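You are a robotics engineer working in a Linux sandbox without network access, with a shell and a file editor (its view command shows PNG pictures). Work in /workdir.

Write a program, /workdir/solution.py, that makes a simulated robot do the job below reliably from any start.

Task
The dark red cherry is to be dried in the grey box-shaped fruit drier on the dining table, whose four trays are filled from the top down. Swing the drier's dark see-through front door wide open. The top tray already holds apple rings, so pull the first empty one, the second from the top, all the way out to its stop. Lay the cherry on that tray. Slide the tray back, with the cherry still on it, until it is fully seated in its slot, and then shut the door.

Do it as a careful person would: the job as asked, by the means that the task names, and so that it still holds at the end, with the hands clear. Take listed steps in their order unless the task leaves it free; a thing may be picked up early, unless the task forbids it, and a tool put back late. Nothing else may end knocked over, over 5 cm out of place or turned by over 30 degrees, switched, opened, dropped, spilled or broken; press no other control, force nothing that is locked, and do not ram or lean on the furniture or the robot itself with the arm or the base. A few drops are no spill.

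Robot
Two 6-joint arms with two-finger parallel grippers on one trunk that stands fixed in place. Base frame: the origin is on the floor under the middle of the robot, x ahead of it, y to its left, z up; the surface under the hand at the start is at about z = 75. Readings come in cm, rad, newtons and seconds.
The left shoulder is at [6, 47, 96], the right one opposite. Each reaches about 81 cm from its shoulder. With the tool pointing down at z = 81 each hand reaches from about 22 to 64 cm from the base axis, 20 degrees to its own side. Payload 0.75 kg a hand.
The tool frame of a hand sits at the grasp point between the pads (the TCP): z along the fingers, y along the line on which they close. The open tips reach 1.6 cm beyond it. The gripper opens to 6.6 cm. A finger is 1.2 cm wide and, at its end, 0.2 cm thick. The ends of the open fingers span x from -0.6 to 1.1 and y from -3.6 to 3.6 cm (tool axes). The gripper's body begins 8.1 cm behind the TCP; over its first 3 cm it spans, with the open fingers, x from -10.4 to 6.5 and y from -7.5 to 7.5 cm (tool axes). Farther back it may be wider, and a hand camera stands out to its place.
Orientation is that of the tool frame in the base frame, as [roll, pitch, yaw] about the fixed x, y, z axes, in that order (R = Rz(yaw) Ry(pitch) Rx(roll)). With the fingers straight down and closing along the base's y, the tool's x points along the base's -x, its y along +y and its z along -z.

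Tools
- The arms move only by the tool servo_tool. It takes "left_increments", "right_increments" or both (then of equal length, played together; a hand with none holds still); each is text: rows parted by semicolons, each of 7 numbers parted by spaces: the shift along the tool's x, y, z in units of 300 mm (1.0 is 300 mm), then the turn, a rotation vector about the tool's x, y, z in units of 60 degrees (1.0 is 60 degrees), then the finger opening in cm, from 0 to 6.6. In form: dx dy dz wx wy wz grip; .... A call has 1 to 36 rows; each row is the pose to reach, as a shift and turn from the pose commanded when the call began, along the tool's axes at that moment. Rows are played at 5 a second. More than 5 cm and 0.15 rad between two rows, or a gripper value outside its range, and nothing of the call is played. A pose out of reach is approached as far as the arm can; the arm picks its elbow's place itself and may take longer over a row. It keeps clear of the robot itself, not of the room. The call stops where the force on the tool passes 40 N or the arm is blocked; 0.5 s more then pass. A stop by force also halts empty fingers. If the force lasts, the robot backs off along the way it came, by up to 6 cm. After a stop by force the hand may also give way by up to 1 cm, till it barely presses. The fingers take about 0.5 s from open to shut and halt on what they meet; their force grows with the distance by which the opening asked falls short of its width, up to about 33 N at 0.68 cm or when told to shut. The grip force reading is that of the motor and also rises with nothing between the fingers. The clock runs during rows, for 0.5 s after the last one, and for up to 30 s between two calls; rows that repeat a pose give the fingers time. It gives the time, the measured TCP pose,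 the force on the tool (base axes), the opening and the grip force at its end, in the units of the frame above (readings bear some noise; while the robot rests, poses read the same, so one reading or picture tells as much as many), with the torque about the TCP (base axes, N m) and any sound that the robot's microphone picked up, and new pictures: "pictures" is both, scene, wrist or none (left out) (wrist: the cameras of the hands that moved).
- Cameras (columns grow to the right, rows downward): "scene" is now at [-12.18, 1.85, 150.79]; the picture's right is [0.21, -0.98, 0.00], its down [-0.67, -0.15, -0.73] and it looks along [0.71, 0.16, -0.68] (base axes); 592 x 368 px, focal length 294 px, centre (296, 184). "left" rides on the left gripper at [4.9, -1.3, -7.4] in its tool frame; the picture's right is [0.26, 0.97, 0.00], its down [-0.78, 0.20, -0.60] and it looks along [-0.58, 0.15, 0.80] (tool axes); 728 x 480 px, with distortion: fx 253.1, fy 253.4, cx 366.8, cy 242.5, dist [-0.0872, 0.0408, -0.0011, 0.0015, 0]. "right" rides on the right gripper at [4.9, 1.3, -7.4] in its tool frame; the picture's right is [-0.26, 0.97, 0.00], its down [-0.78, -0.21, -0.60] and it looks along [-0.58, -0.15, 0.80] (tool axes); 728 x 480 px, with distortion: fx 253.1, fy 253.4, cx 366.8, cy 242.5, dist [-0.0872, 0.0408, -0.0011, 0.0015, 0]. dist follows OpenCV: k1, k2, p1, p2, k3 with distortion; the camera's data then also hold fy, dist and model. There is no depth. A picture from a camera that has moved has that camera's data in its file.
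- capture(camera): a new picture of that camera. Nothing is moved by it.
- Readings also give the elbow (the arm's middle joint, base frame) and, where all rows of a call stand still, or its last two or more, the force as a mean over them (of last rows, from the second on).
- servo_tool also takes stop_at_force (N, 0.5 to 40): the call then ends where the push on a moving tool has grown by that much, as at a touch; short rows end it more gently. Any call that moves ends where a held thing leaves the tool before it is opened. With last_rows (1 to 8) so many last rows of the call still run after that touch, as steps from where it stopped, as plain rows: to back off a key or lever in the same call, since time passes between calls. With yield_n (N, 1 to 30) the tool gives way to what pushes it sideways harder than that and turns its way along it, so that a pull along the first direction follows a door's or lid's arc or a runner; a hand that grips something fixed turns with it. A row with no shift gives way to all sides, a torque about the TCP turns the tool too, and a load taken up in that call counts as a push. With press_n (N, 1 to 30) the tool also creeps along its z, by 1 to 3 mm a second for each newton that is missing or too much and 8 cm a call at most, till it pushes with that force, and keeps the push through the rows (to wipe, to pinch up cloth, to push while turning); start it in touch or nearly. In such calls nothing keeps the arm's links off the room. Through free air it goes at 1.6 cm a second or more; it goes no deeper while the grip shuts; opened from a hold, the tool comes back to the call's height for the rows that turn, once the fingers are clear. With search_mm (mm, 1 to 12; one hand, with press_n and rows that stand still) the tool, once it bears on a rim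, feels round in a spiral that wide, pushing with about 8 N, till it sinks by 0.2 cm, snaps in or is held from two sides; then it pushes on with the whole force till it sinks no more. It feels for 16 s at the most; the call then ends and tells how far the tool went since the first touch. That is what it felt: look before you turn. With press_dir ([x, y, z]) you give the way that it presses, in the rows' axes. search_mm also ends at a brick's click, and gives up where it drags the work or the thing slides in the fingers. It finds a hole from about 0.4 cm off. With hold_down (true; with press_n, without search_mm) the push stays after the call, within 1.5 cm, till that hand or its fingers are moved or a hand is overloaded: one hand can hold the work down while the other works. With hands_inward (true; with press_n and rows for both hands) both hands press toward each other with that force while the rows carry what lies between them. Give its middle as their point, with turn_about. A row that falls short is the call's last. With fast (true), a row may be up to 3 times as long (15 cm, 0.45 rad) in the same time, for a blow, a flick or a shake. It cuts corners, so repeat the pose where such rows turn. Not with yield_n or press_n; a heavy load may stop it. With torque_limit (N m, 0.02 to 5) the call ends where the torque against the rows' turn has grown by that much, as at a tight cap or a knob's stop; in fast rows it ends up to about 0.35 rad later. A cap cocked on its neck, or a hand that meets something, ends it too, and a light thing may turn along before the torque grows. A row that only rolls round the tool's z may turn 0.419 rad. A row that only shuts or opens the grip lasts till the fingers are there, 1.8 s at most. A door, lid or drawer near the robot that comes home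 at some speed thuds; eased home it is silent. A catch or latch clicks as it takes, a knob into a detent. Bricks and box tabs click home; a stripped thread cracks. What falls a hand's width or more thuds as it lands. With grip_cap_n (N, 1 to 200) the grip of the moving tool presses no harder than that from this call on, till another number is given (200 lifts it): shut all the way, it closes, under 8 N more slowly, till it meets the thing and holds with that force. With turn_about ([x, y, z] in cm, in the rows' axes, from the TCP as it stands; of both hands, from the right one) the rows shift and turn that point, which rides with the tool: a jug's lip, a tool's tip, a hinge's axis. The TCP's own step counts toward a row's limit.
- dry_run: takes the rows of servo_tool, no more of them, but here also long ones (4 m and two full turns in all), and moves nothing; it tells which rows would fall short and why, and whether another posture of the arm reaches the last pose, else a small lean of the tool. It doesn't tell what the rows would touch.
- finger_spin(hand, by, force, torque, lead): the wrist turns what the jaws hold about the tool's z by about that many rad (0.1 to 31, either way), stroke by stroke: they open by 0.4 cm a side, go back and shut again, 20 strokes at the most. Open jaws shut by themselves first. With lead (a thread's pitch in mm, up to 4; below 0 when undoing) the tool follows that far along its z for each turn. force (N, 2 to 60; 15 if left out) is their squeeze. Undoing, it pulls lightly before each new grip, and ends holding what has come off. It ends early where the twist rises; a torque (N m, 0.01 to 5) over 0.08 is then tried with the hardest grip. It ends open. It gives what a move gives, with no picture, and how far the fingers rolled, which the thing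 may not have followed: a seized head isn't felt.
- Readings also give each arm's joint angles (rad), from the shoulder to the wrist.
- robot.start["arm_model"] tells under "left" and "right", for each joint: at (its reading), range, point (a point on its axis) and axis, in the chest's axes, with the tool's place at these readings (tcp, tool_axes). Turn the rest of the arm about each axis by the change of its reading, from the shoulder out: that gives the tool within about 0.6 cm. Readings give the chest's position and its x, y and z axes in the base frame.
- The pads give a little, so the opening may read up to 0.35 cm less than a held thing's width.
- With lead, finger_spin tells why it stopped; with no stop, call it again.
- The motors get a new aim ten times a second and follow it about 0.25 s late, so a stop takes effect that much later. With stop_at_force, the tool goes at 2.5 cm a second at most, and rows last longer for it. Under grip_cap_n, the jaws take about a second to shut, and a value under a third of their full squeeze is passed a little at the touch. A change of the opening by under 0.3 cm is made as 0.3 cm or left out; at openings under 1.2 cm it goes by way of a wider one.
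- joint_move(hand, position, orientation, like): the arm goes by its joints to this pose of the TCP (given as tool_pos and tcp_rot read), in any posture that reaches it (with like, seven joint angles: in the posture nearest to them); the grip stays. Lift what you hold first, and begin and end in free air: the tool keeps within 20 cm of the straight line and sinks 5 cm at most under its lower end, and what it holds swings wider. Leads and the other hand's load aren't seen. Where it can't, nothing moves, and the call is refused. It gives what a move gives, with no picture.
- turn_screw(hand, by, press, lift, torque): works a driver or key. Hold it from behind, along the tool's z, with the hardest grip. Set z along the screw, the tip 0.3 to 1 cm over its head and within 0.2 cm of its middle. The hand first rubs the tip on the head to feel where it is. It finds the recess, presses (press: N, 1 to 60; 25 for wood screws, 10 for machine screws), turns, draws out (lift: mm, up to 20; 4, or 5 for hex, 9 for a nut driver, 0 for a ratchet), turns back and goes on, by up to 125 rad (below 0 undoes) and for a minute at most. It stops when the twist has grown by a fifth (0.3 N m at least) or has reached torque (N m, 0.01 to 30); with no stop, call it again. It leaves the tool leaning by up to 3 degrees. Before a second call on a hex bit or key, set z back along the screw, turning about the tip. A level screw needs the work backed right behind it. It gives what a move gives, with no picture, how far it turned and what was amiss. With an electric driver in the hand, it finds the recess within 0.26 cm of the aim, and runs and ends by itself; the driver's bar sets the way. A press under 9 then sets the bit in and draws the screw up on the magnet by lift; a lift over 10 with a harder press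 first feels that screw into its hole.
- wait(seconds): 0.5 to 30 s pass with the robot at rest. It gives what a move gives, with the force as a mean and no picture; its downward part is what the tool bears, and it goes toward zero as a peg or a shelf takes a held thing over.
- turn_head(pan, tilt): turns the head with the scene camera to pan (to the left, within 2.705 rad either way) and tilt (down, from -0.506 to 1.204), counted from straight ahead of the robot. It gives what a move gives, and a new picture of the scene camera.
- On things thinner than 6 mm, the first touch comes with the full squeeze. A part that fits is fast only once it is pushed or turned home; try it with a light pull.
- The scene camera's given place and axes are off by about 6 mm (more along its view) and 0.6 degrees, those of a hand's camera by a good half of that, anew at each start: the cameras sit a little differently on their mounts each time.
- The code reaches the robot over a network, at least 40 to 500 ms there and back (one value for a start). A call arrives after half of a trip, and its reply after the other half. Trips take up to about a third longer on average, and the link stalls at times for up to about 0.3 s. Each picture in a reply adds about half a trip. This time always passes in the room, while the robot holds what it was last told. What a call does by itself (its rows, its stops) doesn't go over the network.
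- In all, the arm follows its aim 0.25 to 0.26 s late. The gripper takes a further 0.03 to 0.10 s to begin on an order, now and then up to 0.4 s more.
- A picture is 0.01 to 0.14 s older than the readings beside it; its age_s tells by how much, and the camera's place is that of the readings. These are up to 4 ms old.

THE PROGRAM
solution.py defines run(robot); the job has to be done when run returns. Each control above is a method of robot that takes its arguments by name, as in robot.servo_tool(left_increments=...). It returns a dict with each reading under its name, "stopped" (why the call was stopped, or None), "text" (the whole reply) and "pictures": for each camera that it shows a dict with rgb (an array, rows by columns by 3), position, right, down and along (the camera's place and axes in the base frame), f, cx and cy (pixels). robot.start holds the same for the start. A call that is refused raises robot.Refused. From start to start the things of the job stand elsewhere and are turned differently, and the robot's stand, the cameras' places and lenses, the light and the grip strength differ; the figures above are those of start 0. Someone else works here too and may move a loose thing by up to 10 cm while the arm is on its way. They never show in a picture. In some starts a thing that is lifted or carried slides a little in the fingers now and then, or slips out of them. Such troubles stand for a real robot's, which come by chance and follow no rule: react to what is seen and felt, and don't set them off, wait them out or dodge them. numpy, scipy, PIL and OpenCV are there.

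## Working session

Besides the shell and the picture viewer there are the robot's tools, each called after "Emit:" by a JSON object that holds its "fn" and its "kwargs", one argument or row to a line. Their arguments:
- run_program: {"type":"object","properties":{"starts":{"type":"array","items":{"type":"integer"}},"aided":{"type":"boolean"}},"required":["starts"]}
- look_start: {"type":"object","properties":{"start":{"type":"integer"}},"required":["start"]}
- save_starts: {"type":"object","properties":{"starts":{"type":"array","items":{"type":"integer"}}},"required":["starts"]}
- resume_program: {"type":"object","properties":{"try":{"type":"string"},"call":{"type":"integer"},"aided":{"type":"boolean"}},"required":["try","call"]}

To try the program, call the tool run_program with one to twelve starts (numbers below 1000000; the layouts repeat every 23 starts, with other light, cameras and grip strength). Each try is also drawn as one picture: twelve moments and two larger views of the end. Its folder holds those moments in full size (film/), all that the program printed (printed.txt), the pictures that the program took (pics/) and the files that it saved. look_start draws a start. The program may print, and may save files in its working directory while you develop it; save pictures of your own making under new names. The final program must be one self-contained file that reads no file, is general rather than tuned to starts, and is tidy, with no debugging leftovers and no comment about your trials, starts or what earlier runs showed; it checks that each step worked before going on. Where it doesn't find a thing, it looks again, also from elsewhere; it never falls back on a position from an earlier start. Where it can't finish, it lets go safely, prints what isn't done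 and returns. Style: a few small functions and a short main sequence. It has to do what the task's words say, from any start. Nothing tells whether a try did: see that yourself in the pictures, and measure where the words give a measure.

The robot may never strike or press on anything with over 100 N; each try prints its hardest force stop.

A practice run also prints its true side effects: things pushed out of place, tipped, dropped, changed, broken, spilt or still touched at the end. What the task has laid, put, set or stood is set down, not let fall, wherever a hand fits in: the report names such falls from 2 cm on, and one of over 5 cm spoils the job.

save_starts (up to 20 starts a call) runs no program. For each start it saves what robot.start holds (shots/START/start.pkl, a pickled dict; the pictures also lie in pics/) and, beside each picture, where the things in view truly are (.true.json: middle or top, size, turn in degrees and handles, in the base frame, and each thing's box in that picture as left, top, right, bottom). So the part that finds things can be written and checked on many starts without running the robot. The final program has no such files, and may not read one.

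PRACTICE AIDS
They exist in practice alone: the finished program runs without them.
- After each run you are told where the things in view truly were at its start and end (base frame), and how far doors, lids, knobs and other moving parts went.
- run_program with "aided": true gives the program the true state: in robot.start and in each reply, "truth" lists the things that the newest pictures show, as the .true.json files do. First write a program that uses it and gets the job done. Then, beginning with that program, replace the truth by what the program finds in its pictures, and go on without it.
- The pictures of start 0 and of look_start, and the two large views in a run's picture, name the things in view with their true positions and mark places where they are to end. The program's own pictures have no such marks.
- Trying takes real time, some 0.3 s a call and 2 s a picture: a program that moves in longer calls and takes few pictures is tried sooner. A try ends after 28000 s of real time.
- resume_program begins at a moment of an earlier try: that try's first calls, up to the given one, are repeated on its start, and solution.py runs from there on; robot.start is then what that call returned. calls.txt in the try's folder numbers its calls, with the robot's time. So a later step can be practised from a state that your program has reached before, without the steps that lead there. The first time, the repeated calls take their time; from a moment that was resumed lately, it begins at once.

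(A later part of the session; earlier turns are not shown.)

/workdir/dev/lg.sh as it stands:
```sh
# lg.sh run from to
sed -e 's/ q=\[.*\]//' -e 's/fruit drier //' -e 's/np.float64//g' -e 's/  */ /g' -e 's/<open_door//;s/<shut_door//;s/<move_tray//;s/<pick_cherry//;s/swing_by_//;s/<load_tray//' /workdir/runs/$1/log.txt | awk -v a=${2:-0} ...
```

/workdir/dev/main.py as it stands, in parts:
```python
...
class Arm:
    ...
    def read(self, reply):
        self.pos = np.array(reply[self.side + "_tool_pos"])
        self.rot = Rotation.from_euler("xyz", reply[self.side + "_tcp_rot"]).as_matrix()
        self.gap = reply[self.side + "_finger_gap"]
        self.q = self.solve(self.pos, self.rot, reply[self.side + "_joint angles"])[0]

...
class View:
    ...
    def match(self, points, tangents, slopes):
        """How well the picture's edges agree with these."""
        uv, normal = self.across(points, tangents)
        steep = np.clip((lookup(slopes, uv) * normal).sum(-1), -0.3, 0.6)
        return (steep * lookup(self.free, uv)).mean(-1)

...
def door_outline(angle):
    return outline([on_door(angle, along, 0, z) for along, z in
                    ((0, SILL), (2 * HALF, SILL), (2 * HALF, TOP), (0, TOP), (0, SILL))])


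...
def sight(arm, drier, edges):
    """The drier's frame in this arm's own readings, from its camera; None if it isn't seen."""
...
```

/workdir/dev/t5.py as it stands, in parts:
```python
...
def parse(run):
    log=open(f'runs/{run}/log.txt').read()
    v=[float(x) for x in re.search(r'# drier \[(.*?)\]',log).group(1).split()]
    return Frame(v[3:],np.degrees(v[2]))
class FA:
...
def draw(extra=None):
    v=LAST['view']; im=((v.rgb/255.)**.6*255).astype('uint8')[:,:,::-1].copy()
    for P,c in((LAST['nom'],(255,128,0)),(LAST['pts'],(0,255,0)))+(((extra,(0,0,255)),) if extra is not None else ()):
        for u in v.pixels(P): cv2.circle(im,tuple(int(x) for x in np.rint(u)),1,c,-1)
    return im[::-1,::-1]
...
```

Emit:
{"fn": "run_program", "kwargs": {
  "starts": [4,3,20,18],
  "aided": true
}}

```text
start 4: the program ran to its end; ended at 315 s after 123 calls; force stops 1, the hardest at 40 N; side effects: none; picture: runs/013_start4/film.png
truly, at the start (base frame, cm): fruit drier door middle [58.3, -2.2, 91.2], turned to 0.2 degrees (shut 0.0, open 110.0); raclette cheese slice middle [47.0, -28.0, 77.7], turned -48.0 degrees; raclette cheese slice middle [47.0, -28.0, 77.1], turned -62.0 degrees; raclette cheese slice middle [47.0, -28.0, 76.5], turned -76.0 degrees; raclette cheese slice middle [47.0, -28.0, 75.9], turned -90.0 degrees; cheese plate middle [47.0, -28.0, 75.9], turned -90.0 degrees; bread roll middle [44.0, -45.5, 77.3]; fruit drier heat dial middle [57.0, -11.0, 78.2], turned to 0.0 degrees (shut 0.0, open 200.0); bread roll middle [55.0, -45.5, 77.3]; pepper mill head middle [73.0, -32.0, 88.3], turned to -0.0 degrees (shut 0.0, open 360.0); fork middle [47.0, 30.5, 75.1], turned -90.0 degrees
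truly, at the end (base frame, cm): fruit drier door middle [58.3, -2.2, 91.2], turned to 0.0 degrees (shut 0.0, open 110.0); fruit drier upper tray middle [71.2, -2.0, 91.2], slid to 0.0 (shut 0.0, open 18.0); fruit drier upper tray top [73.0, -2.0, 91.3], turned 90.0 degrees; bread roll middle [44.0, -45.5, 77.3]; raclette cheese slice middle [47.0, -28.0, 77.7], turned -48.0 degrees; raclette cheese slice middle [47.0, -28.0, 77.1], turned -62.0 degrees; raclette cheese slice middle [47.0, -28.0, 76.5], turned -76.0 degrees; raclette cheese slice middle [47.0, -28.0, 75.9], turned -90.0 degrees; cheese plate middle [47.0, -28.0, 75.9], turned -90.0 degrees; fork middle [47.0, 30.5, 75.1], turned -90.0 degrees; fork middle [46.0, -54.5, 75.1], turned -90.0 degrees; bread roll middle [55.0, -45.5, 77.3]
truly, parts that move: fruit drier door turns from 0 (shut) to 110 (open) degrees: 0.2 at the start, -0 to 106.5 on the way, 0 at the end; fruit drier heat dial turns from 0 (shut) to 200 (open) degrees: 0 at the start, 0 to 0 on the way, 0 at the end; pepper mill head turns from 0 (shut) to 360 (open) degrees: -0 at the start, -0 to -0 on the way, -0 at the end; fruit drier upper tray slides from 0 (shut) to 180 (open) mm: 0.4 at the start, -0 to 180 on the way, 0 at the end; fruit drier top tray slides from 0 (shut) to 180 (open) mm: 0.5 at the start, 0.5 to 0.5 on the way, 0.5 at the end; fruit drier lower tray slides from 0 (shut) to 180 (open) mm: 0.2 at the start, 0.2 to 0.2 on the way, 0.2 at the end; fruit drier bottom tray slides from 0 (shut) to 180 (open) mm: 0 at the start, 0 to 0 on the way, 0 at the end
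Done: the cherry is on the second tray, and tray and door are shut.

start 3: the program ran to its end; ended at 302 s after 116 calls; force stops 3, the hardest at 40 N; side effects: none; picture: runs/013_start3/film.png
truly, at the start (base frame, cm): fruit drier door middle [63.3, 7.8, 91.2], turned to 0.2 degrees (shut 0.0, open 110.0); cherry middle [36.7, -10.8, 76.0], turned -55.0 degrees; raclette cheese slice middle [52.0, -18.0, 77.7], turned -48.0 degrees; raclette cheese slice middle [52.0, -18.0, 77.1], turned -62.0 degrees; raclette cheese slice middle [52.0, -18.0, 76.5], turned -76.0 degrees; raclette cheese slice middle [52.0, -18.0, 75.9], turned -90.0 degrees; cheese plate middle [52.0, -18.0, 75.9], turned -90.0 degrees
truly, at the end (base frame, cm): fruit drier door middle [52.4, 12.2, 91.2], turned to 45.5 degrees (shut 0.0, open 110.0); fruit drier upper tray middle [76.0, 8.0, 91.2], slid to 0.06 (shut 0.0, open 18.0); fruit drier upper tray top [77.8, 8.0, 91.3], turned 90.0 degrees; bread roll middle [49.0, -35.5, 77.3]; fork middle [52.0, 40.5, 75.1], turned -90.0 degrees; fork middle [51.0, -44.5, 75.1], turned -90.0 degrees
truly, parts that move: fruit drier door turns from 0 (shut) to 110 (open) degrees: 0.2 at the start, -0 to 105 on the way, 45.5 at the end; fruit drier heat dial turns from 0 (shut) to 200 (open) degrees: 0 at the start, 0 to 0 on the way, 0 at the end; pepper mill head turns from 0 (shut) to 360 (open) degrees: -0 at the start, -0 to -0 on the way, -0 at the end; fruit drier upper tray slides from 0 (shut) to 180 (open) mm: 0.4 at the start, -0 to 180 on the way, 0.6 at the end; fruit drier top tray slides from 0 (shut) to 180 (open) mm: 0.5 at the start, 0 to 0.5 on the way, 0 at the end; fruit drier lower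 tray slides from 0 (shut) to 180 (open) mm: 0.2 at the start, 0.2 to 0.2 on the way, 0.2 at the end; fruit drier bottom tray slides from 0 (shut) to 180 (open) mm: 0 at the start, 0 to 0 on the way, 0 at the end
Not done: shut the door; the right arm was blocked.

start 20: the program ran to its end; ended at 303 s after 111 calls; force stops 0; side effects: none; picture: runs/013_start20/film.png
truly, at the start (base frame, cm): fruit drier door middle [53.3, 7.8, 91.2], turned to 0.2 degrees (shut 0.0, open 110.0); cherry middle [24.0, 0.0, 76.0], turned -112.0 degrees; raclette cheese slice middle [42.0, -18.0, 77.7], turned -48.0 degrees; raclette cheese slice middle [42.0, -18.0, 77.1], turned -62.0 degrees; raclette cheese slice middle [42.0, -18.0, 76.5], turned -76.0 degrees; raclette cheese slice middle [42.0, -18.0, 75.9], turned -90.0 degrees; cheese plate middle [42.0, -18.0, 75.9], turned -90.0 degrees; wine glass middle [61.0, 37.0, 83.2], turned -90.0 degrees; fork middle [42.0, 40.5, 75.1], turned -90.0 degrees; fruit drier heat dial middle [51.9, -1.0, 78.2], turned to 0.0 degrees (shut 0.0, open 200.0); bread roll middle [39.0, -35.5, 77.3]; fruit drier middle [68.0, 8.0, 88.1], turned -90.0 degrees
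truly, at the end (base frame, cm): fruit drier door middle [53.3, 7.8, 91.2], turned to 0.0 degrees (shut 0.0, open 110.0); fruit drier upper tray middle [66.2, 8.0, 91.2], slid to 0.0 (shut 0.0, open 18.0); fruit drier upper tray top [68.0, 8.0, 91.3], turned 90.0 degrees; bread roll middle [39.0, -35.5, 77.3]; fork middle [41.0, -44.5, 75.1], turned -90.0 degrees; fork middle [42.0, 40.5, 75.1], turned -90.0 degrees; bread roll middle [50.0, -35.5, 77.3]; raclette cheese slice middle [42.0, -18.0, 77.7], turned -48.0 degrees; wine glass middle [61.0, 37.0, 83.2], turned -90.0 degrees; raclette cheese slice middle [42.0, -18.0, 77.1], turned -62.0 degrees; dinner plate middle [41.0, -60.0, 75.9], turned -90.0 degrees; raclette cheese slice middle [42.0, -18.0, 76.5], turned -76.0 degrees; raclette cheese slice middle [42.0, -18.0, 75.9], turned -90.0 degrees; cheese plate middle [42.0, -18.0, 75.9], turned -90.0 degrees
truly, parts that move: fruit drier door turns from 0 (shut) to 110 (open) degrees: 0.2 at the start, -0 to 107.9 on the way, 0 at the end; fruit drier heat dial turns from 0 (shut) to 200 (open) degrees: 0 at the start, 0 to 0 on the way, 0 at the end; pepper mill head turns from 0 (shut) to 360 (open) degrees: -0 at the start, -0 to -0 on the way, -0 at the end; fruit drier upper tray slides from 0 (shut) to 180 (open) mm: 0.4 at the start, -0 to 180 on the way, 0 at the end; fruit drier top tray slides from 0 (shut) to 180 (open) mm: 0.5 at the start, -0 to 0.5 on the way, 0 at the end; fruit drier lower tray slides from 0 (shut) to 180 (open) mm: 0.2 at the start, 0.2 to 0.2 on the way, 0.2 at the end; fruit drier bottom tray slides from 0 (shut) to 180 (open) mm: 0 at the start, 0 to 0 on the way, 0 at the end
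Done: the cherry is on the second tray, and tray and door are shut.

start 18: the program ran to its end; ended at 346 s after 119 calls; force stops 0; side effects: none; picture: runs/013_start18/film.png
truly, at the start (base frame, cm): fruit drier door middle [53.3, 7.8, 91.2], turned to 0.2 degrees (shut 0.0, open 110.0); cherry middle [46.3, 2.8, 76.0], turned -143.0 degrees; raclette cheese slice middle [42.0, -18.0, 77.7], turned -48.0 degrees; raclette cheese slice middle [42.0, -18.0, 77.1], turned -62.0 degrees; raclette cheese slice middle [42.0, -18.0, 76.5], turned -76.0 degrees; raclette cheese slice middle [42.0, -18.0, 75.9], turned -90.0 degrees; cheese plate middle [42.0, -18.0, 75.9], turned -90.0 degrees; wine glass middle [61.0, 37.0, 83.2], turned -90.0 degrees; fork middle [42.0, 40.5, 75.1], turned -90.0 degrees; fruit drier heat dial middle [51.9, -1.0, 78.2], turned to 0.0 degrees (shut 0.0, open 200.0); bread roll middle [39.0, -35.5, 77.3]; fruit drier middle [68.0, 8.0, 88.1], turned -90.0 degrees
truly, at the end (base frame, cm): fruit drier door middle [53.3, 7.8, 91.2], turned to 0.0 degrees (shut 0.0, open 110.0); fruit drier upper tray middle [66.1, 8.0, 91.2], slid to 0.0 (shut 0.0, open 18.0); fruit drier upper tray top [67.9, 8.0, 91.3], turned 90.0 degrees; bread roll middle [39.0, -35.5, 77.3]; fork middle [42.0, 40.5, 75.1], turned -90.0 degrees; fork middle [41.0, -44.5, 75.1], turned -90.0 degrees; bread roll middle [50.0, -35.5, 77.3]; wine glass middle [61.0, 37.0, 83.2], turned -90.0 degrees; raclette cheese slice middle [42.0, -18.0, 77.7], turned -48.0 degrees; dinner plate middle [41.0, -60.0, 75.9], turned -90.0 degrees; raclette cheese slice middle [42.0, -18.0, 77.1], turned -62.0 degrees; raclette cheese slice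 middle [42.0, -18.0, 76.5], turned -76.0 degrees; raclette cheese slice middle [42.0, -18.0, 75.9], turned -90.0 degrees; cheese plate middle [42.0, -18.0, 75.9], turned -90.0 degrees
truly, parts that move: fruit drier door turns from 0 (shut) to 110 (open) degrees: 0.2 at the start, 0 to 104.7 on the way, 0 at the end; fruit drier heat dial turns from 0 (shut) to 200 (open) degrees: 0 at the start, 0 to 0 on the way, 0 at the end; pepper mill head turns from 0 (shut) to 360 (open) degrees: -0 at the start, -0 to -0 on the way, -0 at the end; fruit drier upper tray slides from 0 (shut) to 180 (open) mm: 0.4 at the start, -0 to 180 on the way, 0 at the end; fruit drier top tray slides from 0 (shut) to 180 (open) mm: 0.5 at the start, 0.2 to 0.6 on the way, 0.2 at the end; fruit drier lower tray slides from 0 (shut) to 180 (open) mm: 0.2 at the start, 0.2 to 0.2 on the way, 0.2 at the end; fruit drier bottom tray slides from 0 (shut) to 180 (open) mm: 0 at the start, 0 to 0 on the way, 0 at the end
Done: the cherry is on the second tray, and tray and door are shut.
```

```bash
cd /workdir; grep -h -A0 STOP runs/013_start{3,4}/log.txt | cut -c1-260; grep -n "push_door" runs/013_start3/log.txt | head -1; sh dev/lg.sh 013_start3 100 120 | cut -c1-250; grep -h "push_door" runs/013_start3/log.txt | sed 's/.*q=/q=/' | cut -c1-60
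```

```text
[87] slide_tray<move_tray t=221.5 L n=8 p=[64.    9.01 91.71] F=[ 0.4 -2.2  1.1] gap=1.48 gf=32.9 q=[ 0.69  0.79  1.28 -1.85  0.41  0.52] STOP stopped in row 8 (left hand): the force on the tool passed its limit at 40 N (the readings are from after the stop); 
--
[105] push_door<shut_door t=278.4 R n=15 p=[ 41.52   8.22 105.78] F=[ -7.8 -23.7  -8.5] gap=0.0 gf=0.1 q=[ 1.23  0.82  0.63 -0.95  1.22  1.19] STOP stopped in row 6 (right hand): the force on the tool passed its limit at 40 N (the readings are from after the s
[106] push_door<shut_door t=280.1 R n=19 p=[ 41.52   8.24 104.35] F=[-0.2  0.4 -1.5] gap=0.0 gf=0.2 q=[ 1.23  0.81  0.68 -0.96  1.2   1.24] STOP stopped in row 5 (right hand): the force on the tool passed its limit at 40 N (the readings are from after the stop
--
[30] swing_by_edge<open_door t=68.8 L n=19 p=[39.26  1.   99.4 ] F=[ 5.2 -5.9  2.5] gap=1.98 gf=0.1 q=[0.94 0.48 1.16 0.   1.1  1.47] STOP stopped in row 8 (left hand): the held thing left the tool; the commanded pose is now the measured one
--
[99] slide_tray<move_tray t=237.9 L n=9 p=[58.82  0.38 91.96] F=[ 2.8 -6.5  1.3] gap=1.6 gf=33.4 q=[ 0.88  0.87  1.1  -1.55  0.58  0.25] STOP stopped in row 9 (left hand): the force on the tool passed its limit at 40 N (the readings are from after the stop); t
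241:[104] push_door<shut_door t=276.5 R n=29 p=[ 41.49   8.21 106.46] F=[-10.8 -34.9  -9.8] gap=0.0 gf=26.0 q=[ 1.23  0.82  0.59 -0.93  1.24  1.16]

[100] fingers<edge t=259.5 L n=2 p=[46.22 6.04 98.96] F=[-3.7 3.8 2.3] gap=5.03 gf=0.0
[101] edge t=262.3 L n=10 p=[ 46.21 6.05 106.9 ] F=[-18.8 18.4 -10.9] gap=5.03 gf=0.0 | # err [-0.01 0.01 -0.06]
[102] park<edge t=268.1 L n=25 p=[ 28.88 40.05 110.82] F=[11.4 -4.7 7.1] gap=6.59 gf=0.1 | # err [-0.12 0.05 -0.18]
[103] door_angle t=269.5 | # door 44.5 0.43
[104] push_door t=276.5 R n=29 p=[ 41.49 8.21 106.46] F=[-10.8 -34.9 -9.8] gap=0.0 gf=26.0 | # err [ 0.22 -0.08 -0.72]
[105] push_door t=278.4 R n=15 p=[ 41.52 8.22 105.78] F=[ -7.8 -23.7 -8.5] gap=0.0 gf=0.1 STOP stopped in row 6 (right hand): the force on the tool passed its limit at 40 N (the readings are from after the stop); the commanded pos
[106] push_door t=280.1 R n=19 p=[ 41.52 8.24 104.35] F=[-0.2 0.4 -1.5] gap=0.0 gf=0.2 STOP stopped in row 5 (right hand): the force on the tool passed its limit at 40 N (the readings are from after the stop); the commanded pose i
[107] withdraw<let_go t=281.4 L n=2 p=[ 28.74 40.16 110.75] F=[-0.9 2.3 -2.2] gap=6.59 gf=0.0 | # err [-0.14 0.11 -0.07]
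[108] fingers<withdraw<let_go t=282.6 L n=2 p=[ 28.74 40.16 110.76] F=[-1.2 0.9 -1.7] gap=6.59 gf=0.2
[109] withdraw<let_go t=285.2 L n=9 p=[ 28.75 40. 113.27] F=[ -8.8 4.4 -11.8] gap=6.59 gf=0.1 | # err [ 0.21 -0.14 0.02]
[110] withdraw<let_go t=286.9 L n=4 p=[ 27.98 40.08 118.76] F=[ -8. 4.1 -12.4] gap=6.59 gf=0.1 | # err [-0.12 -0.02 0.03]
[111] park<let_go t=288.9 L n=6 p=[ 29.2 40.04 110.67] F=[11.4 -3.9 8.7] gap=6.59 gf=0.1 | # err [ 0.2 0.04 -0.33]
[112] withdraw<let_go t=290.1 R n=2 p=[ 41.51 8.21 104.48] F=[ 0.2 -1. -2. ] gap=0.0 gf=0.0 | # err [-0.01 -0.03 0.13]
[113] fingers<withdraw<let_go t=291.6 R n=2 p=[ 41.51 8.21 104.49] F=[ 0.1 2.4 -0.5] gap=3.5 gf=0.0
[114] withdraw<let_go t=293.8 R n=7 p=[ 39.39 7.93 105.65] F=[12.3 35.3 4.5] gap=3.5 gf=0.0 | # err [ 0.01 0.04 -0.11]
[115] withdraw<let_go t=295.4 R n=4 p=[ 34.73 7.21 108.54] F=[ 8.6 32.8 6.2] gap=3.5 gf=0.1 | # err [0.04 0.03 0. ]
[116] park<let_go t=302.1 R n=29 p=[ 29.01 -40.06 111.23] F=[ 3.6 3.5 -5.5] gap=6.59 gf=0.1 | # err [ 0.01 -0.06 0.23] | # cpu 3.35
q=[ 1.23  0.82  0.59 -0.93  1.24  1.16]
q=[ 1.23  0.82  0.63 -0.95  1.22  1.19] STOP stopped in row 
q=[ 1.23  0.81  0.68 -0.96  1.2   1.24] STOP stopped in row 
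```

View /workdir/runs/013_start3/film.png

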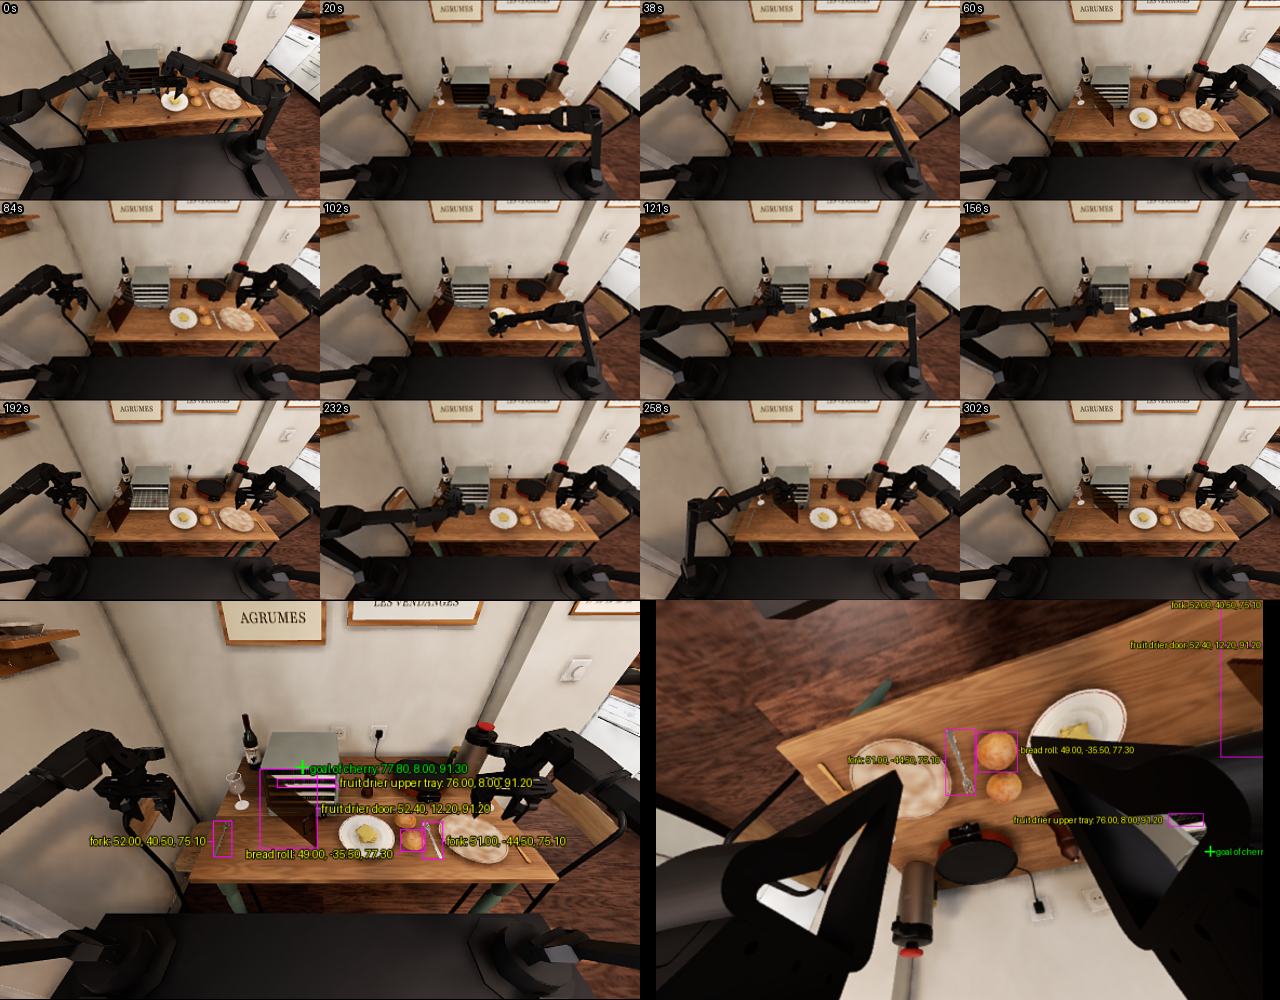

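```bash
cd /workdir; cat > dev/fs.py <<'E'
import sys,re,numpy as np
for run in sys.argv[1:]:
    D={}
    for l in open(f'{run}/log.txt'):
        m=re.match(r'\[(\d+)\] (\S*) t=(\S+) ([LR]) n=\d+ p=\[(.*?)\] F=\[(.*?)\].*q=\[(.*?)\]',l)
        if not m: continue
        tag=next((t for t in('pull_handle','push_door','swing_by_edge','slide_tray','lay_cherry','pick_cherry') if t in m[2]),'-')
        F=np.linalg.norm([float(x) for x in m[6].split()]); q=[float(x) for x in m[7].split()]
        d=D.setdefault(tag,[0,9,0]); d[0]=max(d[0],F); d[1]=min(d[1],q[2]); d[2]+='STOP' in l
    print(run,' '.join(f'{k[:9]}:{v[0]:.0f}/{v[1]:.2f}/{v[2]}' for k,v in D.items() if k!='-'))
E
python3 dev/fs.py runs/013*; grep -h -E "# (sight|tray|cherry|handle|door )|click" runs/013_start{4,18}/log.txt | sed 's/q=.*\]//' | cut -c1-150
```

```text
runs/013_start18 pull_hand:26/1.02/0 swing_by_:27/0.84/0 pick_cher:24/1.07/0 slide_tra:41/1.71/0 lay_cherr:25/0.98/0 push_door:27/0.83/0
runs/013_start20 pull_hand:26/1.03/0 swing_by_:28/0.87/0 pick_cher:16/1.53/0 slide_tra:40/1.64/0 lay_cherr:26/0.99/0 push_door:33/0.49/0
runs/013_start3 pull_hand:29/0.93/0 swing_by_:29/0.82/0 pick_cher:24/1.70/0 slide_tra:36/1.28/1 lay_cherr:32/0.88/0 push_door:38/0.59/2
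runs/013_start4 pull_hand:17/1.59/0 swing_by_:31/0.85/1 pick_cher:20/1.18/0 slide_tra:29/1.10/1 lay_cherr:26/0.97/0 push_door:17/1.41/0
    # door 1.0 0.58
    # sight right [2.13 0.18 1.74] [-2.25  2.14 -0.39] 0.69 0.72
    # sight right [ 4.17 -1.32  7.42] [1.2  0.51 0.5 ] 0.54 0.71
    # sight right [ 2.   -0.2   1.62] [-2.22  2.2  -0.22] 0.71 0.74
    # handle [ 0.59 -0.32  0.17]
    # door 53.5 0.4
    # door 58.0 0.38
    # door 106.5 0.37
    # cherry 0 1.32 [0.4  1.51 8.65]
    # cherry 1 0.37 [ 0.2  -0.03  2.79]
    # cherry 2 0.17 [0.01 0.25 0.01]
    # tray_out [np.float64(1.1000000000000039), np.float64(0.9500000000000034)] 188.12 233.97
    # sight left [-0.63 -0.48 -0.66] [-2.34 -3.55 -0.64] 0.78 0.94
    # sight left [-0.52  0.49  0.22] [-2.15 -0.14 -0.38] 0.72 0.73
    # sight left [-0.44  0.31  0.19] [-2.25  0.1  -0.4 ] 0.84 0.84
    # tray 0.02 1.63
    # tray_out [np.float64(1.1000000000000039), np.float64(19.05000000000002)] 190.18 228.04
    # tray_out [np.float64(1.1000000000000039), np.float64(18.95000000000002)] 188.87 226.03
    # tray -0.23 1.6
    # tray_out [np.float64(1.1000000000000039), np.float64(0.9500000000000034)] 187.87 230.93
    # door 107.0 0.36
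    # door 43.5 0.45
[119] push_door<shut_door t=303.3 R n=34 p=[ 54.28 -11.46  99.28] F=[-13.2 -10.7   0. ] gap=0.0 gf=26.0  heard: click
    # door 1.0 0.58
    # door 0.5 0.59
    # sight right [ 0.09 -1.38  2.55] [-2.63  2.37 -0.22] 0.7 0.72
    # sight right [ 0.54 -1.71  5.5 ] [0.95 1.52 1.1 ] 0.59 0.7
    # sight right [-0.13 -1.32  2.44] [-2.55  2.36 -0.06] 0.72 0.75
    # sight right [-0.36 -0.67  2.21] [-0.46  2.78 -1.17] 0.61 0.67
    # sight right [ 0.24 -1.15  2.62] [-2.58  2.3  -0.2 ] 0.67 0.7
    # handle [-0.32  0.11  0.18]
    # door 56.0 0.33
    # door 105.0 0.54
    # cherry 0 2.46 [0.81 2.3  8.1 ]
    # cherry 0 0.25 [ 0.05 -0.26  9.27]
    # cherry 1 0.26 [0.41 0.22 2.72]
    # cherry 2 0.15 [-0.07  0.06  0.12]
    # tray_out [np.float64(1.3500000000000039), np.float64(1.1000000000000039)] 184.6 223.36
    # sight left [0.89 0.72 2.14] [-1.92  0.31 -0.95] 0.67 0.72
    # sight left [0.72 1.01 2.28] [-1.83  0.97 -0.83] 0.66 0.68
    # tray -0.01 1.52
    # tray_out [np.float64(1.4000000000000037), np.float64(18.70000000000002)] 189.12 211.99
    # tray_out [np.float64(1.4000000000000037), np.float64(18.70000000000002)] 187.39 212.86
    # tray 0.03 1.52
    # tray_out [np.float64(1.3500000000000039), np.float64(1.1500000000000037)] 182.81 222.6
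    # door 105.0 0.55
    # door 43.5 0.44
[115] push_door<shut_door t=332.7 R n=36 p=[48.95 -2.1  99.41] F=[-10.9 -15.1  -0.9] gap=0.0 gf=26.0  heard: click
    # door 1.5 0.59
```

```bash
cd /workdir; cat > dev/t6.py <<'E'
from t5 import *
def looks(run,side):
    log=open(f'runs/{run}/log.txt').read()
    out=[]
    ns=[int(n) for n in re.findall(r'\[(\d+)\] look<sight[^\n]*\n\s*# sight '+side,log)]
    fs=sorted(glob.glob(f'runs/{run}/pics/*_{side}.png'))
    for n in ns:
        c=[f for f in fs if abs(int(f.split('/')[-1][:3])-n)<=0]
        out+=c
    return out
if __name__=='__main__':
    ims=[]
    for run in sys.argv[1:]:
        d=parse(run)
        for f in looks(run,'right'):
            print(f); s=sight(FA(f,'right'),d,door_outline(0)); ims.append(draw())
    ims=ims[:6]
    if len(ims)%2: ims.append(ims[0]*0)
    cv2.imwrite('dev/a.png',np.vstack([np.hstack(ims[k:k+2]) for k in range(0,len(ims),2)]))
E
ls runs/013_start18/pics | head -30 | tr '\n' ' '; python3 dev/t6.py 013_start18 013_start4
```

```text
000_left.json 000_left.png 000_right.json 000_right.png 000_scene.json 000_scene.png 004_scene.json 004_scene.png 005_scene.json 005_scene.png 009_right.json 009_right.png 012_right.json 012_right.png 014_right.json 014_right.png 017_right.json 017_right.png 019_right.json 019_right.png 039_scene.json 039_scene.png 051_scene.json 051_scene.png 052_scene.json 052_scene.png 056_right.json 056_right.png 060_right.json 060_right.png runs/013_start18/pics/009_right.png
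    sight right [ 0.08 -1.29  2.8 ] [-2.56  2.29 -0.19] 0.6979166666666666 0.71875
runs/013_start4/pics/009_right.png
    sight right [2.17 0.14 1.61] [-2.28  2.17 -0.41] 0.6875 0.71875
runs/013_start4/pics/011_right.png
    sight right [2.15 0.12 1.95] [-1.32  2.02 -1.04] 0.625 0.65625
```

View /workdir/dev/a.png

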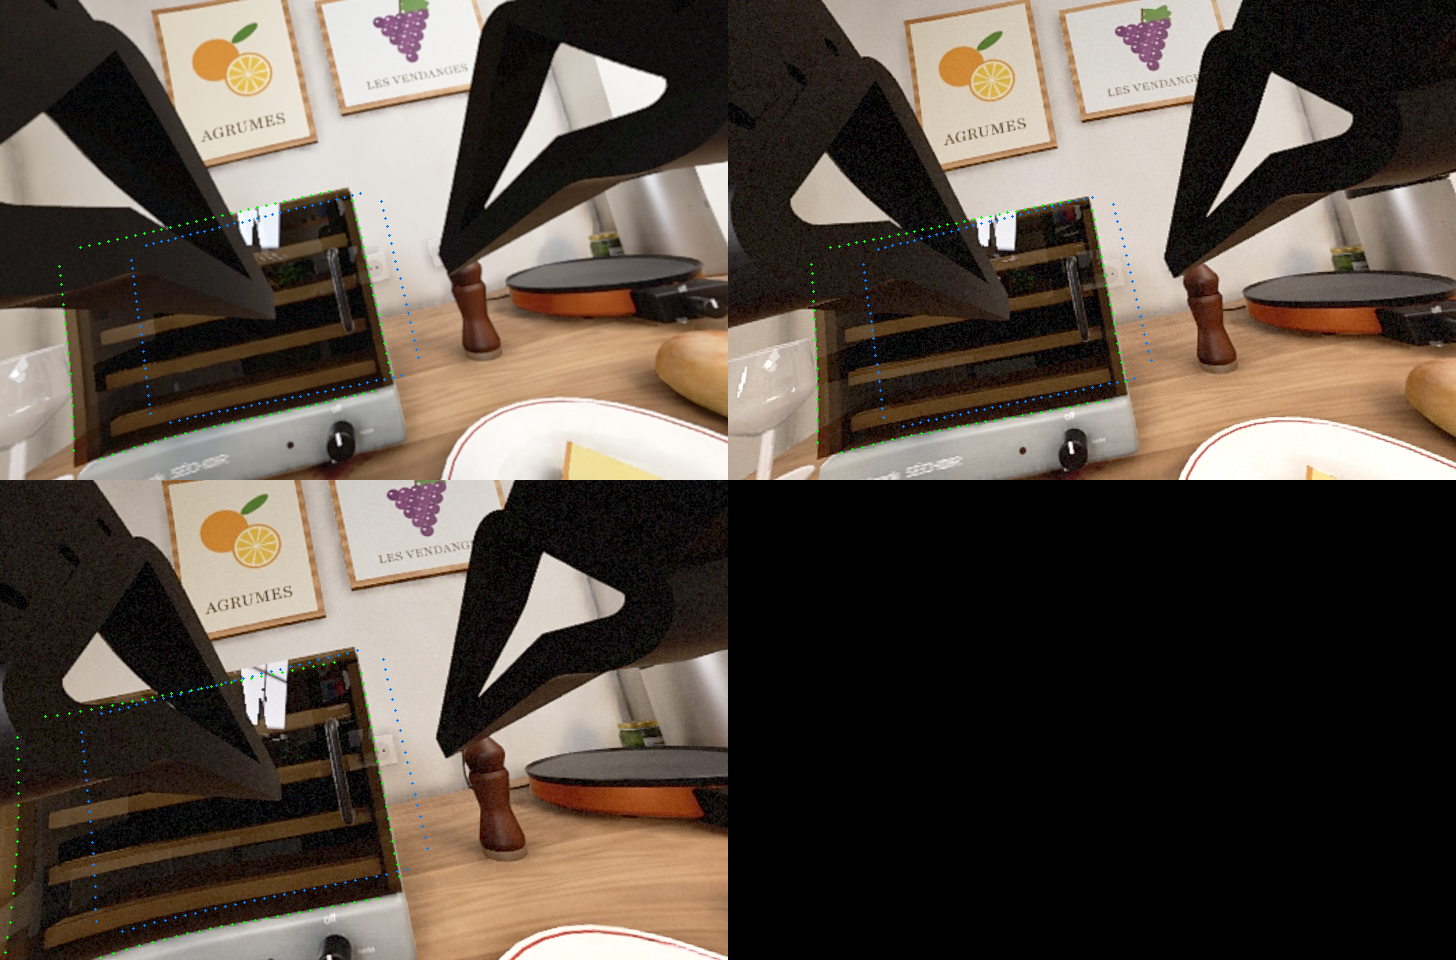

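```bash
cd /workdir; for s in 4 18 20 3; do echo "== $s"; grep -E "# drier|# sight right" runs/013_start$s/log.txt | cut -c1-100;  sh dev/lg.sh 013_start$s | grep -E "pull_handle|push_door" | grep -v -E "park|locate|withdraw" | tail -n +5 | sed 's/<pull_handle//;s/| # err.*//' | cut -c1-170; done
```

```text
== 4
    # drier [-0.    0.    0.01 59.26 -2.44  0.  ] 0.74
    # sight right [2.13 0.18 1.74] [-2.25  2.14 -0.39] 0.69 0.72
    # sight right [ 4.17 -1.32  7.42] [1.2  0.51 0.5 ] 0.54 0.71
    # sight right [ 2.   -0.2   1.62] [-2.22  2.2  -0.22] 0.71 0.74
[15] approach t=29.3 R n=5 p=[ 54.82 -12.15 91.37] F=[-13. -9.7 3.1] gap=3.4 gf=0.2 
[16] fingers t=30.6 R n=2 p=[ 55.03 -12.38 91.37] F=[ -9.6 -10.2 4.8] gap=0.53 gf=33.1 | T door (-0.0, [58.1, 12.9, 85.0])
[17] fingers t=31.6 R n=2 p=[ 55.04 -12.38 91.36] F=[-10.3 -10. 2.9] gap=0.53 gf=32.9
[18] pull_handle t=39.5 R n=36 p=[34.31 0.71 91.45] F=[ 3.5 -13.4 1.9] gap=0.46 gf=33.0 | T door (54.7, [58.1, 12.9, 85.0]) 
[23] pull_handle t=48.3 R n=11 p=[ 27.5 -12.47 103.23] F=[ 1.1 14.4 -1.4] gap=2.45 gf=0.0 
[117] push_door t=293.1 R n=25 p=[ 34.81 -0.39 106.9 ] F=[ -4.7 -16.5 -2.7] gap=0.0 gf=25.9 
[118] push_door t=295.8 R n=10 p=[34.16 -0.51 98.97] F=[0.2 4. 5.5] gap=0.0 gf=26.1 
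[119] push_door t=303.3 R n=34 p=[ 54.28 -11.46 99.28] F=[-13.2 -10.7 0. ] gap=0.0 gf=26.0 heard: click | T door (0.0, [58.1, 12.9, 85.0]) 
[120] press<push_door t=304.9 R n=5 p=[ 54.93 -11.31 99.53] F=[-8.2 -5.3 2. ] gap=0.0 gf=25.4 
[121] push_door t=308.6 R n=15 p=[ 46.48 -12.96 104.81] F=[11.6 11.7 -2.1] gap=0.0 gf=26.6 
== 18
    # drier [ 0.    0.   -0.01 54.55  6.82  0.  ] 0.81
    # sight right [ 0.09 -1.38  2.55] [-2.63  2.37 -0.22] 0.7 0.72
    # sight right [ 0.54 -1.71  5.5 ] [0.95 1.52 1.1 ] 0.59 0.7
    # sight right [-0.13 -1.32  2.44] [-2.55  2.36 -0.06] 0.72 0.75
    # sight right [-0.36 -0.67  2.21] [-0.46  2.78 -1.17] 0.61 0.67
    # sight right [ 0.24 -1.15  2.62] [-2.58  2.3  -0.2 ] 0.67 0.7
[19] approach t=43.3 R n=5 p=[49.53 -2.95 91.37] F=[ -9.9 -14.2 3. ] gap=3.41 gf=0.1 
[20] fingers t=45.0 R n=2 p=[49.63 -2.92 91.42] F=[-6.4 -9. 3.8] gap=0.75 gf=32.8 | T door (0.0, [53.1, 22.9, 85.0])
[21] fingers t=46.4 R n=2 p=[49.65 -2.92 91.41] F=[-6.2 -8.5 3.3] gap=0.75 gf=32.7
[22] pull_handle t=54.6 R n=36 p=[28.35 10.79 91.48] F=[ -3.6 -23.9 2.7] gap=0.75 gf=32.9 | T door (56.5, [53.1, 22.9, 85.0]) 
[27] pull_handle t=65.8 R n=12 p=[ 21.59 -2.26 103.33] F=[-0.1 17.6 -1.1] gap=2.44 gf=0.2 
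[113] push_door t=321.4 R n=31 p=[ 29.28 9.05 107.03] F=[ -2.6 -25.9 -6.6] gap=0.0 gf=25.8 
[114] push_door t=324.5 R n=10 p=[29.28 9.18 99. ] F=[0.2 5.1 5.3] gap=0.0 gf=25.6 
[115] push_door t=332.7 R n=36 p=[48.95 -2.1 99.41] F=[-10.9 -15.1 -0.9] gap=0.0 gf=26.0 heard: click | T door (0.0, [53.1, 23.0, 85.0]) 
[116] press<push_door t=334.6 R n=4 p=[49.5 -2.04 99.61] F=[ -8.6 -10.5 1.6] gap=0.0 gf=25.6 
[117] push_door t=338.4 R n=14 p=[ 40.87 -3.58 104.83] F=[ 8.6 17.3 -0.5] gap=0.0 gf=25.7 
== 20
    # drier [ 0.    0.    0.   52.72  8.66  0.  ] 0.81
    # sight right [-1.27 -2.38  2.59] [-0.27  0.68  0.51] 0.7 0.72
    # sight right [-1.52 -2.51  2.75] [-0.24  0.57  0.5 ] 0.7 0.73
[13] approach t=30.1 R n=4 p=[50.26 -2.68 92.04] F=[-10.8 -13.9 2.7] gap=3.39 gf=0.0 
[14] fingers t=31.5 R n=2 p=[50.44 -2.9 92. ] F=[ -9. -11.4 3.3] gap=0.7 gf=33.0 | T door (-0.0, [53.1, 22.9, 85.0])
[15] fingers t=32.8 R n=2 p=[50.44 -2.89 92. ] F=[ -9.1 -11.6 3.6] gap=0.7 gf=33.0
[16] pull_handle t=37.4 R n=19 p=[39.66 0.52 92.12] F=[ 0. -5.3 1.7] gap=0.51 gf=33.0 | T door (24.8, [53.1, 22.9, 85.0])
[17] pull_handle t=41.8 R n=18 p=[29.7 10.34 92.24] F=[ 2.6 -22.8 2.1] gap=0.45 gf=33.1 | T door (55.2, [53.1, 22.9, 85.0]) 
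[22] pull_handle t=51.9 R n=11 p=[ 22.75 -2.6 104.12] F=[ 1.3 17.9 -1.2] gap=2.54 gf=0.0 
[104] push_door t=277.2 R n=32 p=[ 28.56 11.49 107.78] F=[ -1.2 -29.6 -8.3] gap=0.0 gf=25.8 
[105] push_door t=280.4 R n=12 p=[28.33 11.52 99.92] F=[ 2.3 32.5 -0.1] gap=0.0 gf=25.8 
[106] push_door t=285.7 R n=22 p=[37.11 1.92 99.9 ] F=[ 5. 21. -2.3] gap=0.0 gf=25.9 | T door (32.5, [53.1, 23.0, 85.0])
[107] push_door t=290.7 R n=21 p=[ 49.46 -2.11 100. ] F=[-11.4 -14.6 0.4] gap=0.0 gf=25.5 heard: click | T door (0.0, [53.1, 23.0, 85.0]) 
[108] press<push_door t=292.1 R n=3 p=[ 49.86 -2.17 100.19] F=[-11.7 -14.8 0.3] gap=0.0 gf=25.7 
[109] push_door t=296.1 R n=16 p=[ 41.36 -3.91 105.14] F=[ 9.3 18. -0.5] gap=0.0 gf=25.3 
== 3
    # drier [-0.   -0.   -0.01 62.57  7.16 -0.  ] 0.78
    # sight right [-2.56 -1.7  -0.07] [ 1.69  0.48 -0.14] 0.71 0.74
    # sight right [-2.67 -1.69  0.1 ] [ 1.7   0.43 -0.22] 0.7 0.74
[13] approach t=30.3 R n=4 p=[61.82 -4.32 91.3 ] F=[-19. -18.5 2.4] gap=3.4 gf=0.1 
[14] fingers t=31.7 R n=2 p=[62.05 -4.58 91.23] F=[-14.1 -12.1 3.6] gap=0.5 gf=33.0 | T door (-0.0, [63.1, 22.9, 85.0])
[15] fingers t=32.9 R n=2 p=[62.05 -4.57 91.23] F=[-11.4 -11.9 4.2] gap=0.5 gf=32.7
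[16] pull_handle t=37.9 R n=20 p=[49.4 0.01 91.43] F=[ 3.4 2.4 -13. ] gap=0.46 gf=32.7 | T door (29.4, [63.1, 22.9, 85.0])
[17] pull_handle t=42.5 R n=19 p=[41.11 9.07 91.4 ] F=[ -5.7 -28.6 2.7] gap=0.42 gf=33.0 | T door (56.2, [63.0, 22.8, 85.0]) 
[22] pull_handle t=52.6 R n=11 p=[ 34.27 -3.94 103.3 ] F=[ 4. 19.9 -0.4] gap=2.52 gf=0.1 
[104] push_door t=276.5 R n=29 p=[ 41.49 8.21 106.46] F=[-10.8 -34.9 -9.8] gap=0.0 gf=26.0 
[105] push_door t=278.4 R n=15 p=[ 41.52 8.22 105.78] F=[ -7.8 -23.7 -8.5] gap=0.0 gf=0.1 STOP stopped in row 6 (right hand): the force on the tool passed its limit at 40
[106] push_door t=280.1 R n=19 p=[ 41.52 8.24 104.35] F=[-0.2 0.4 -1.5] gap=0.0 gf=0.2 STOP stopped in row 5 (right hand): the force on the tool passed its limit at 40 N 
```

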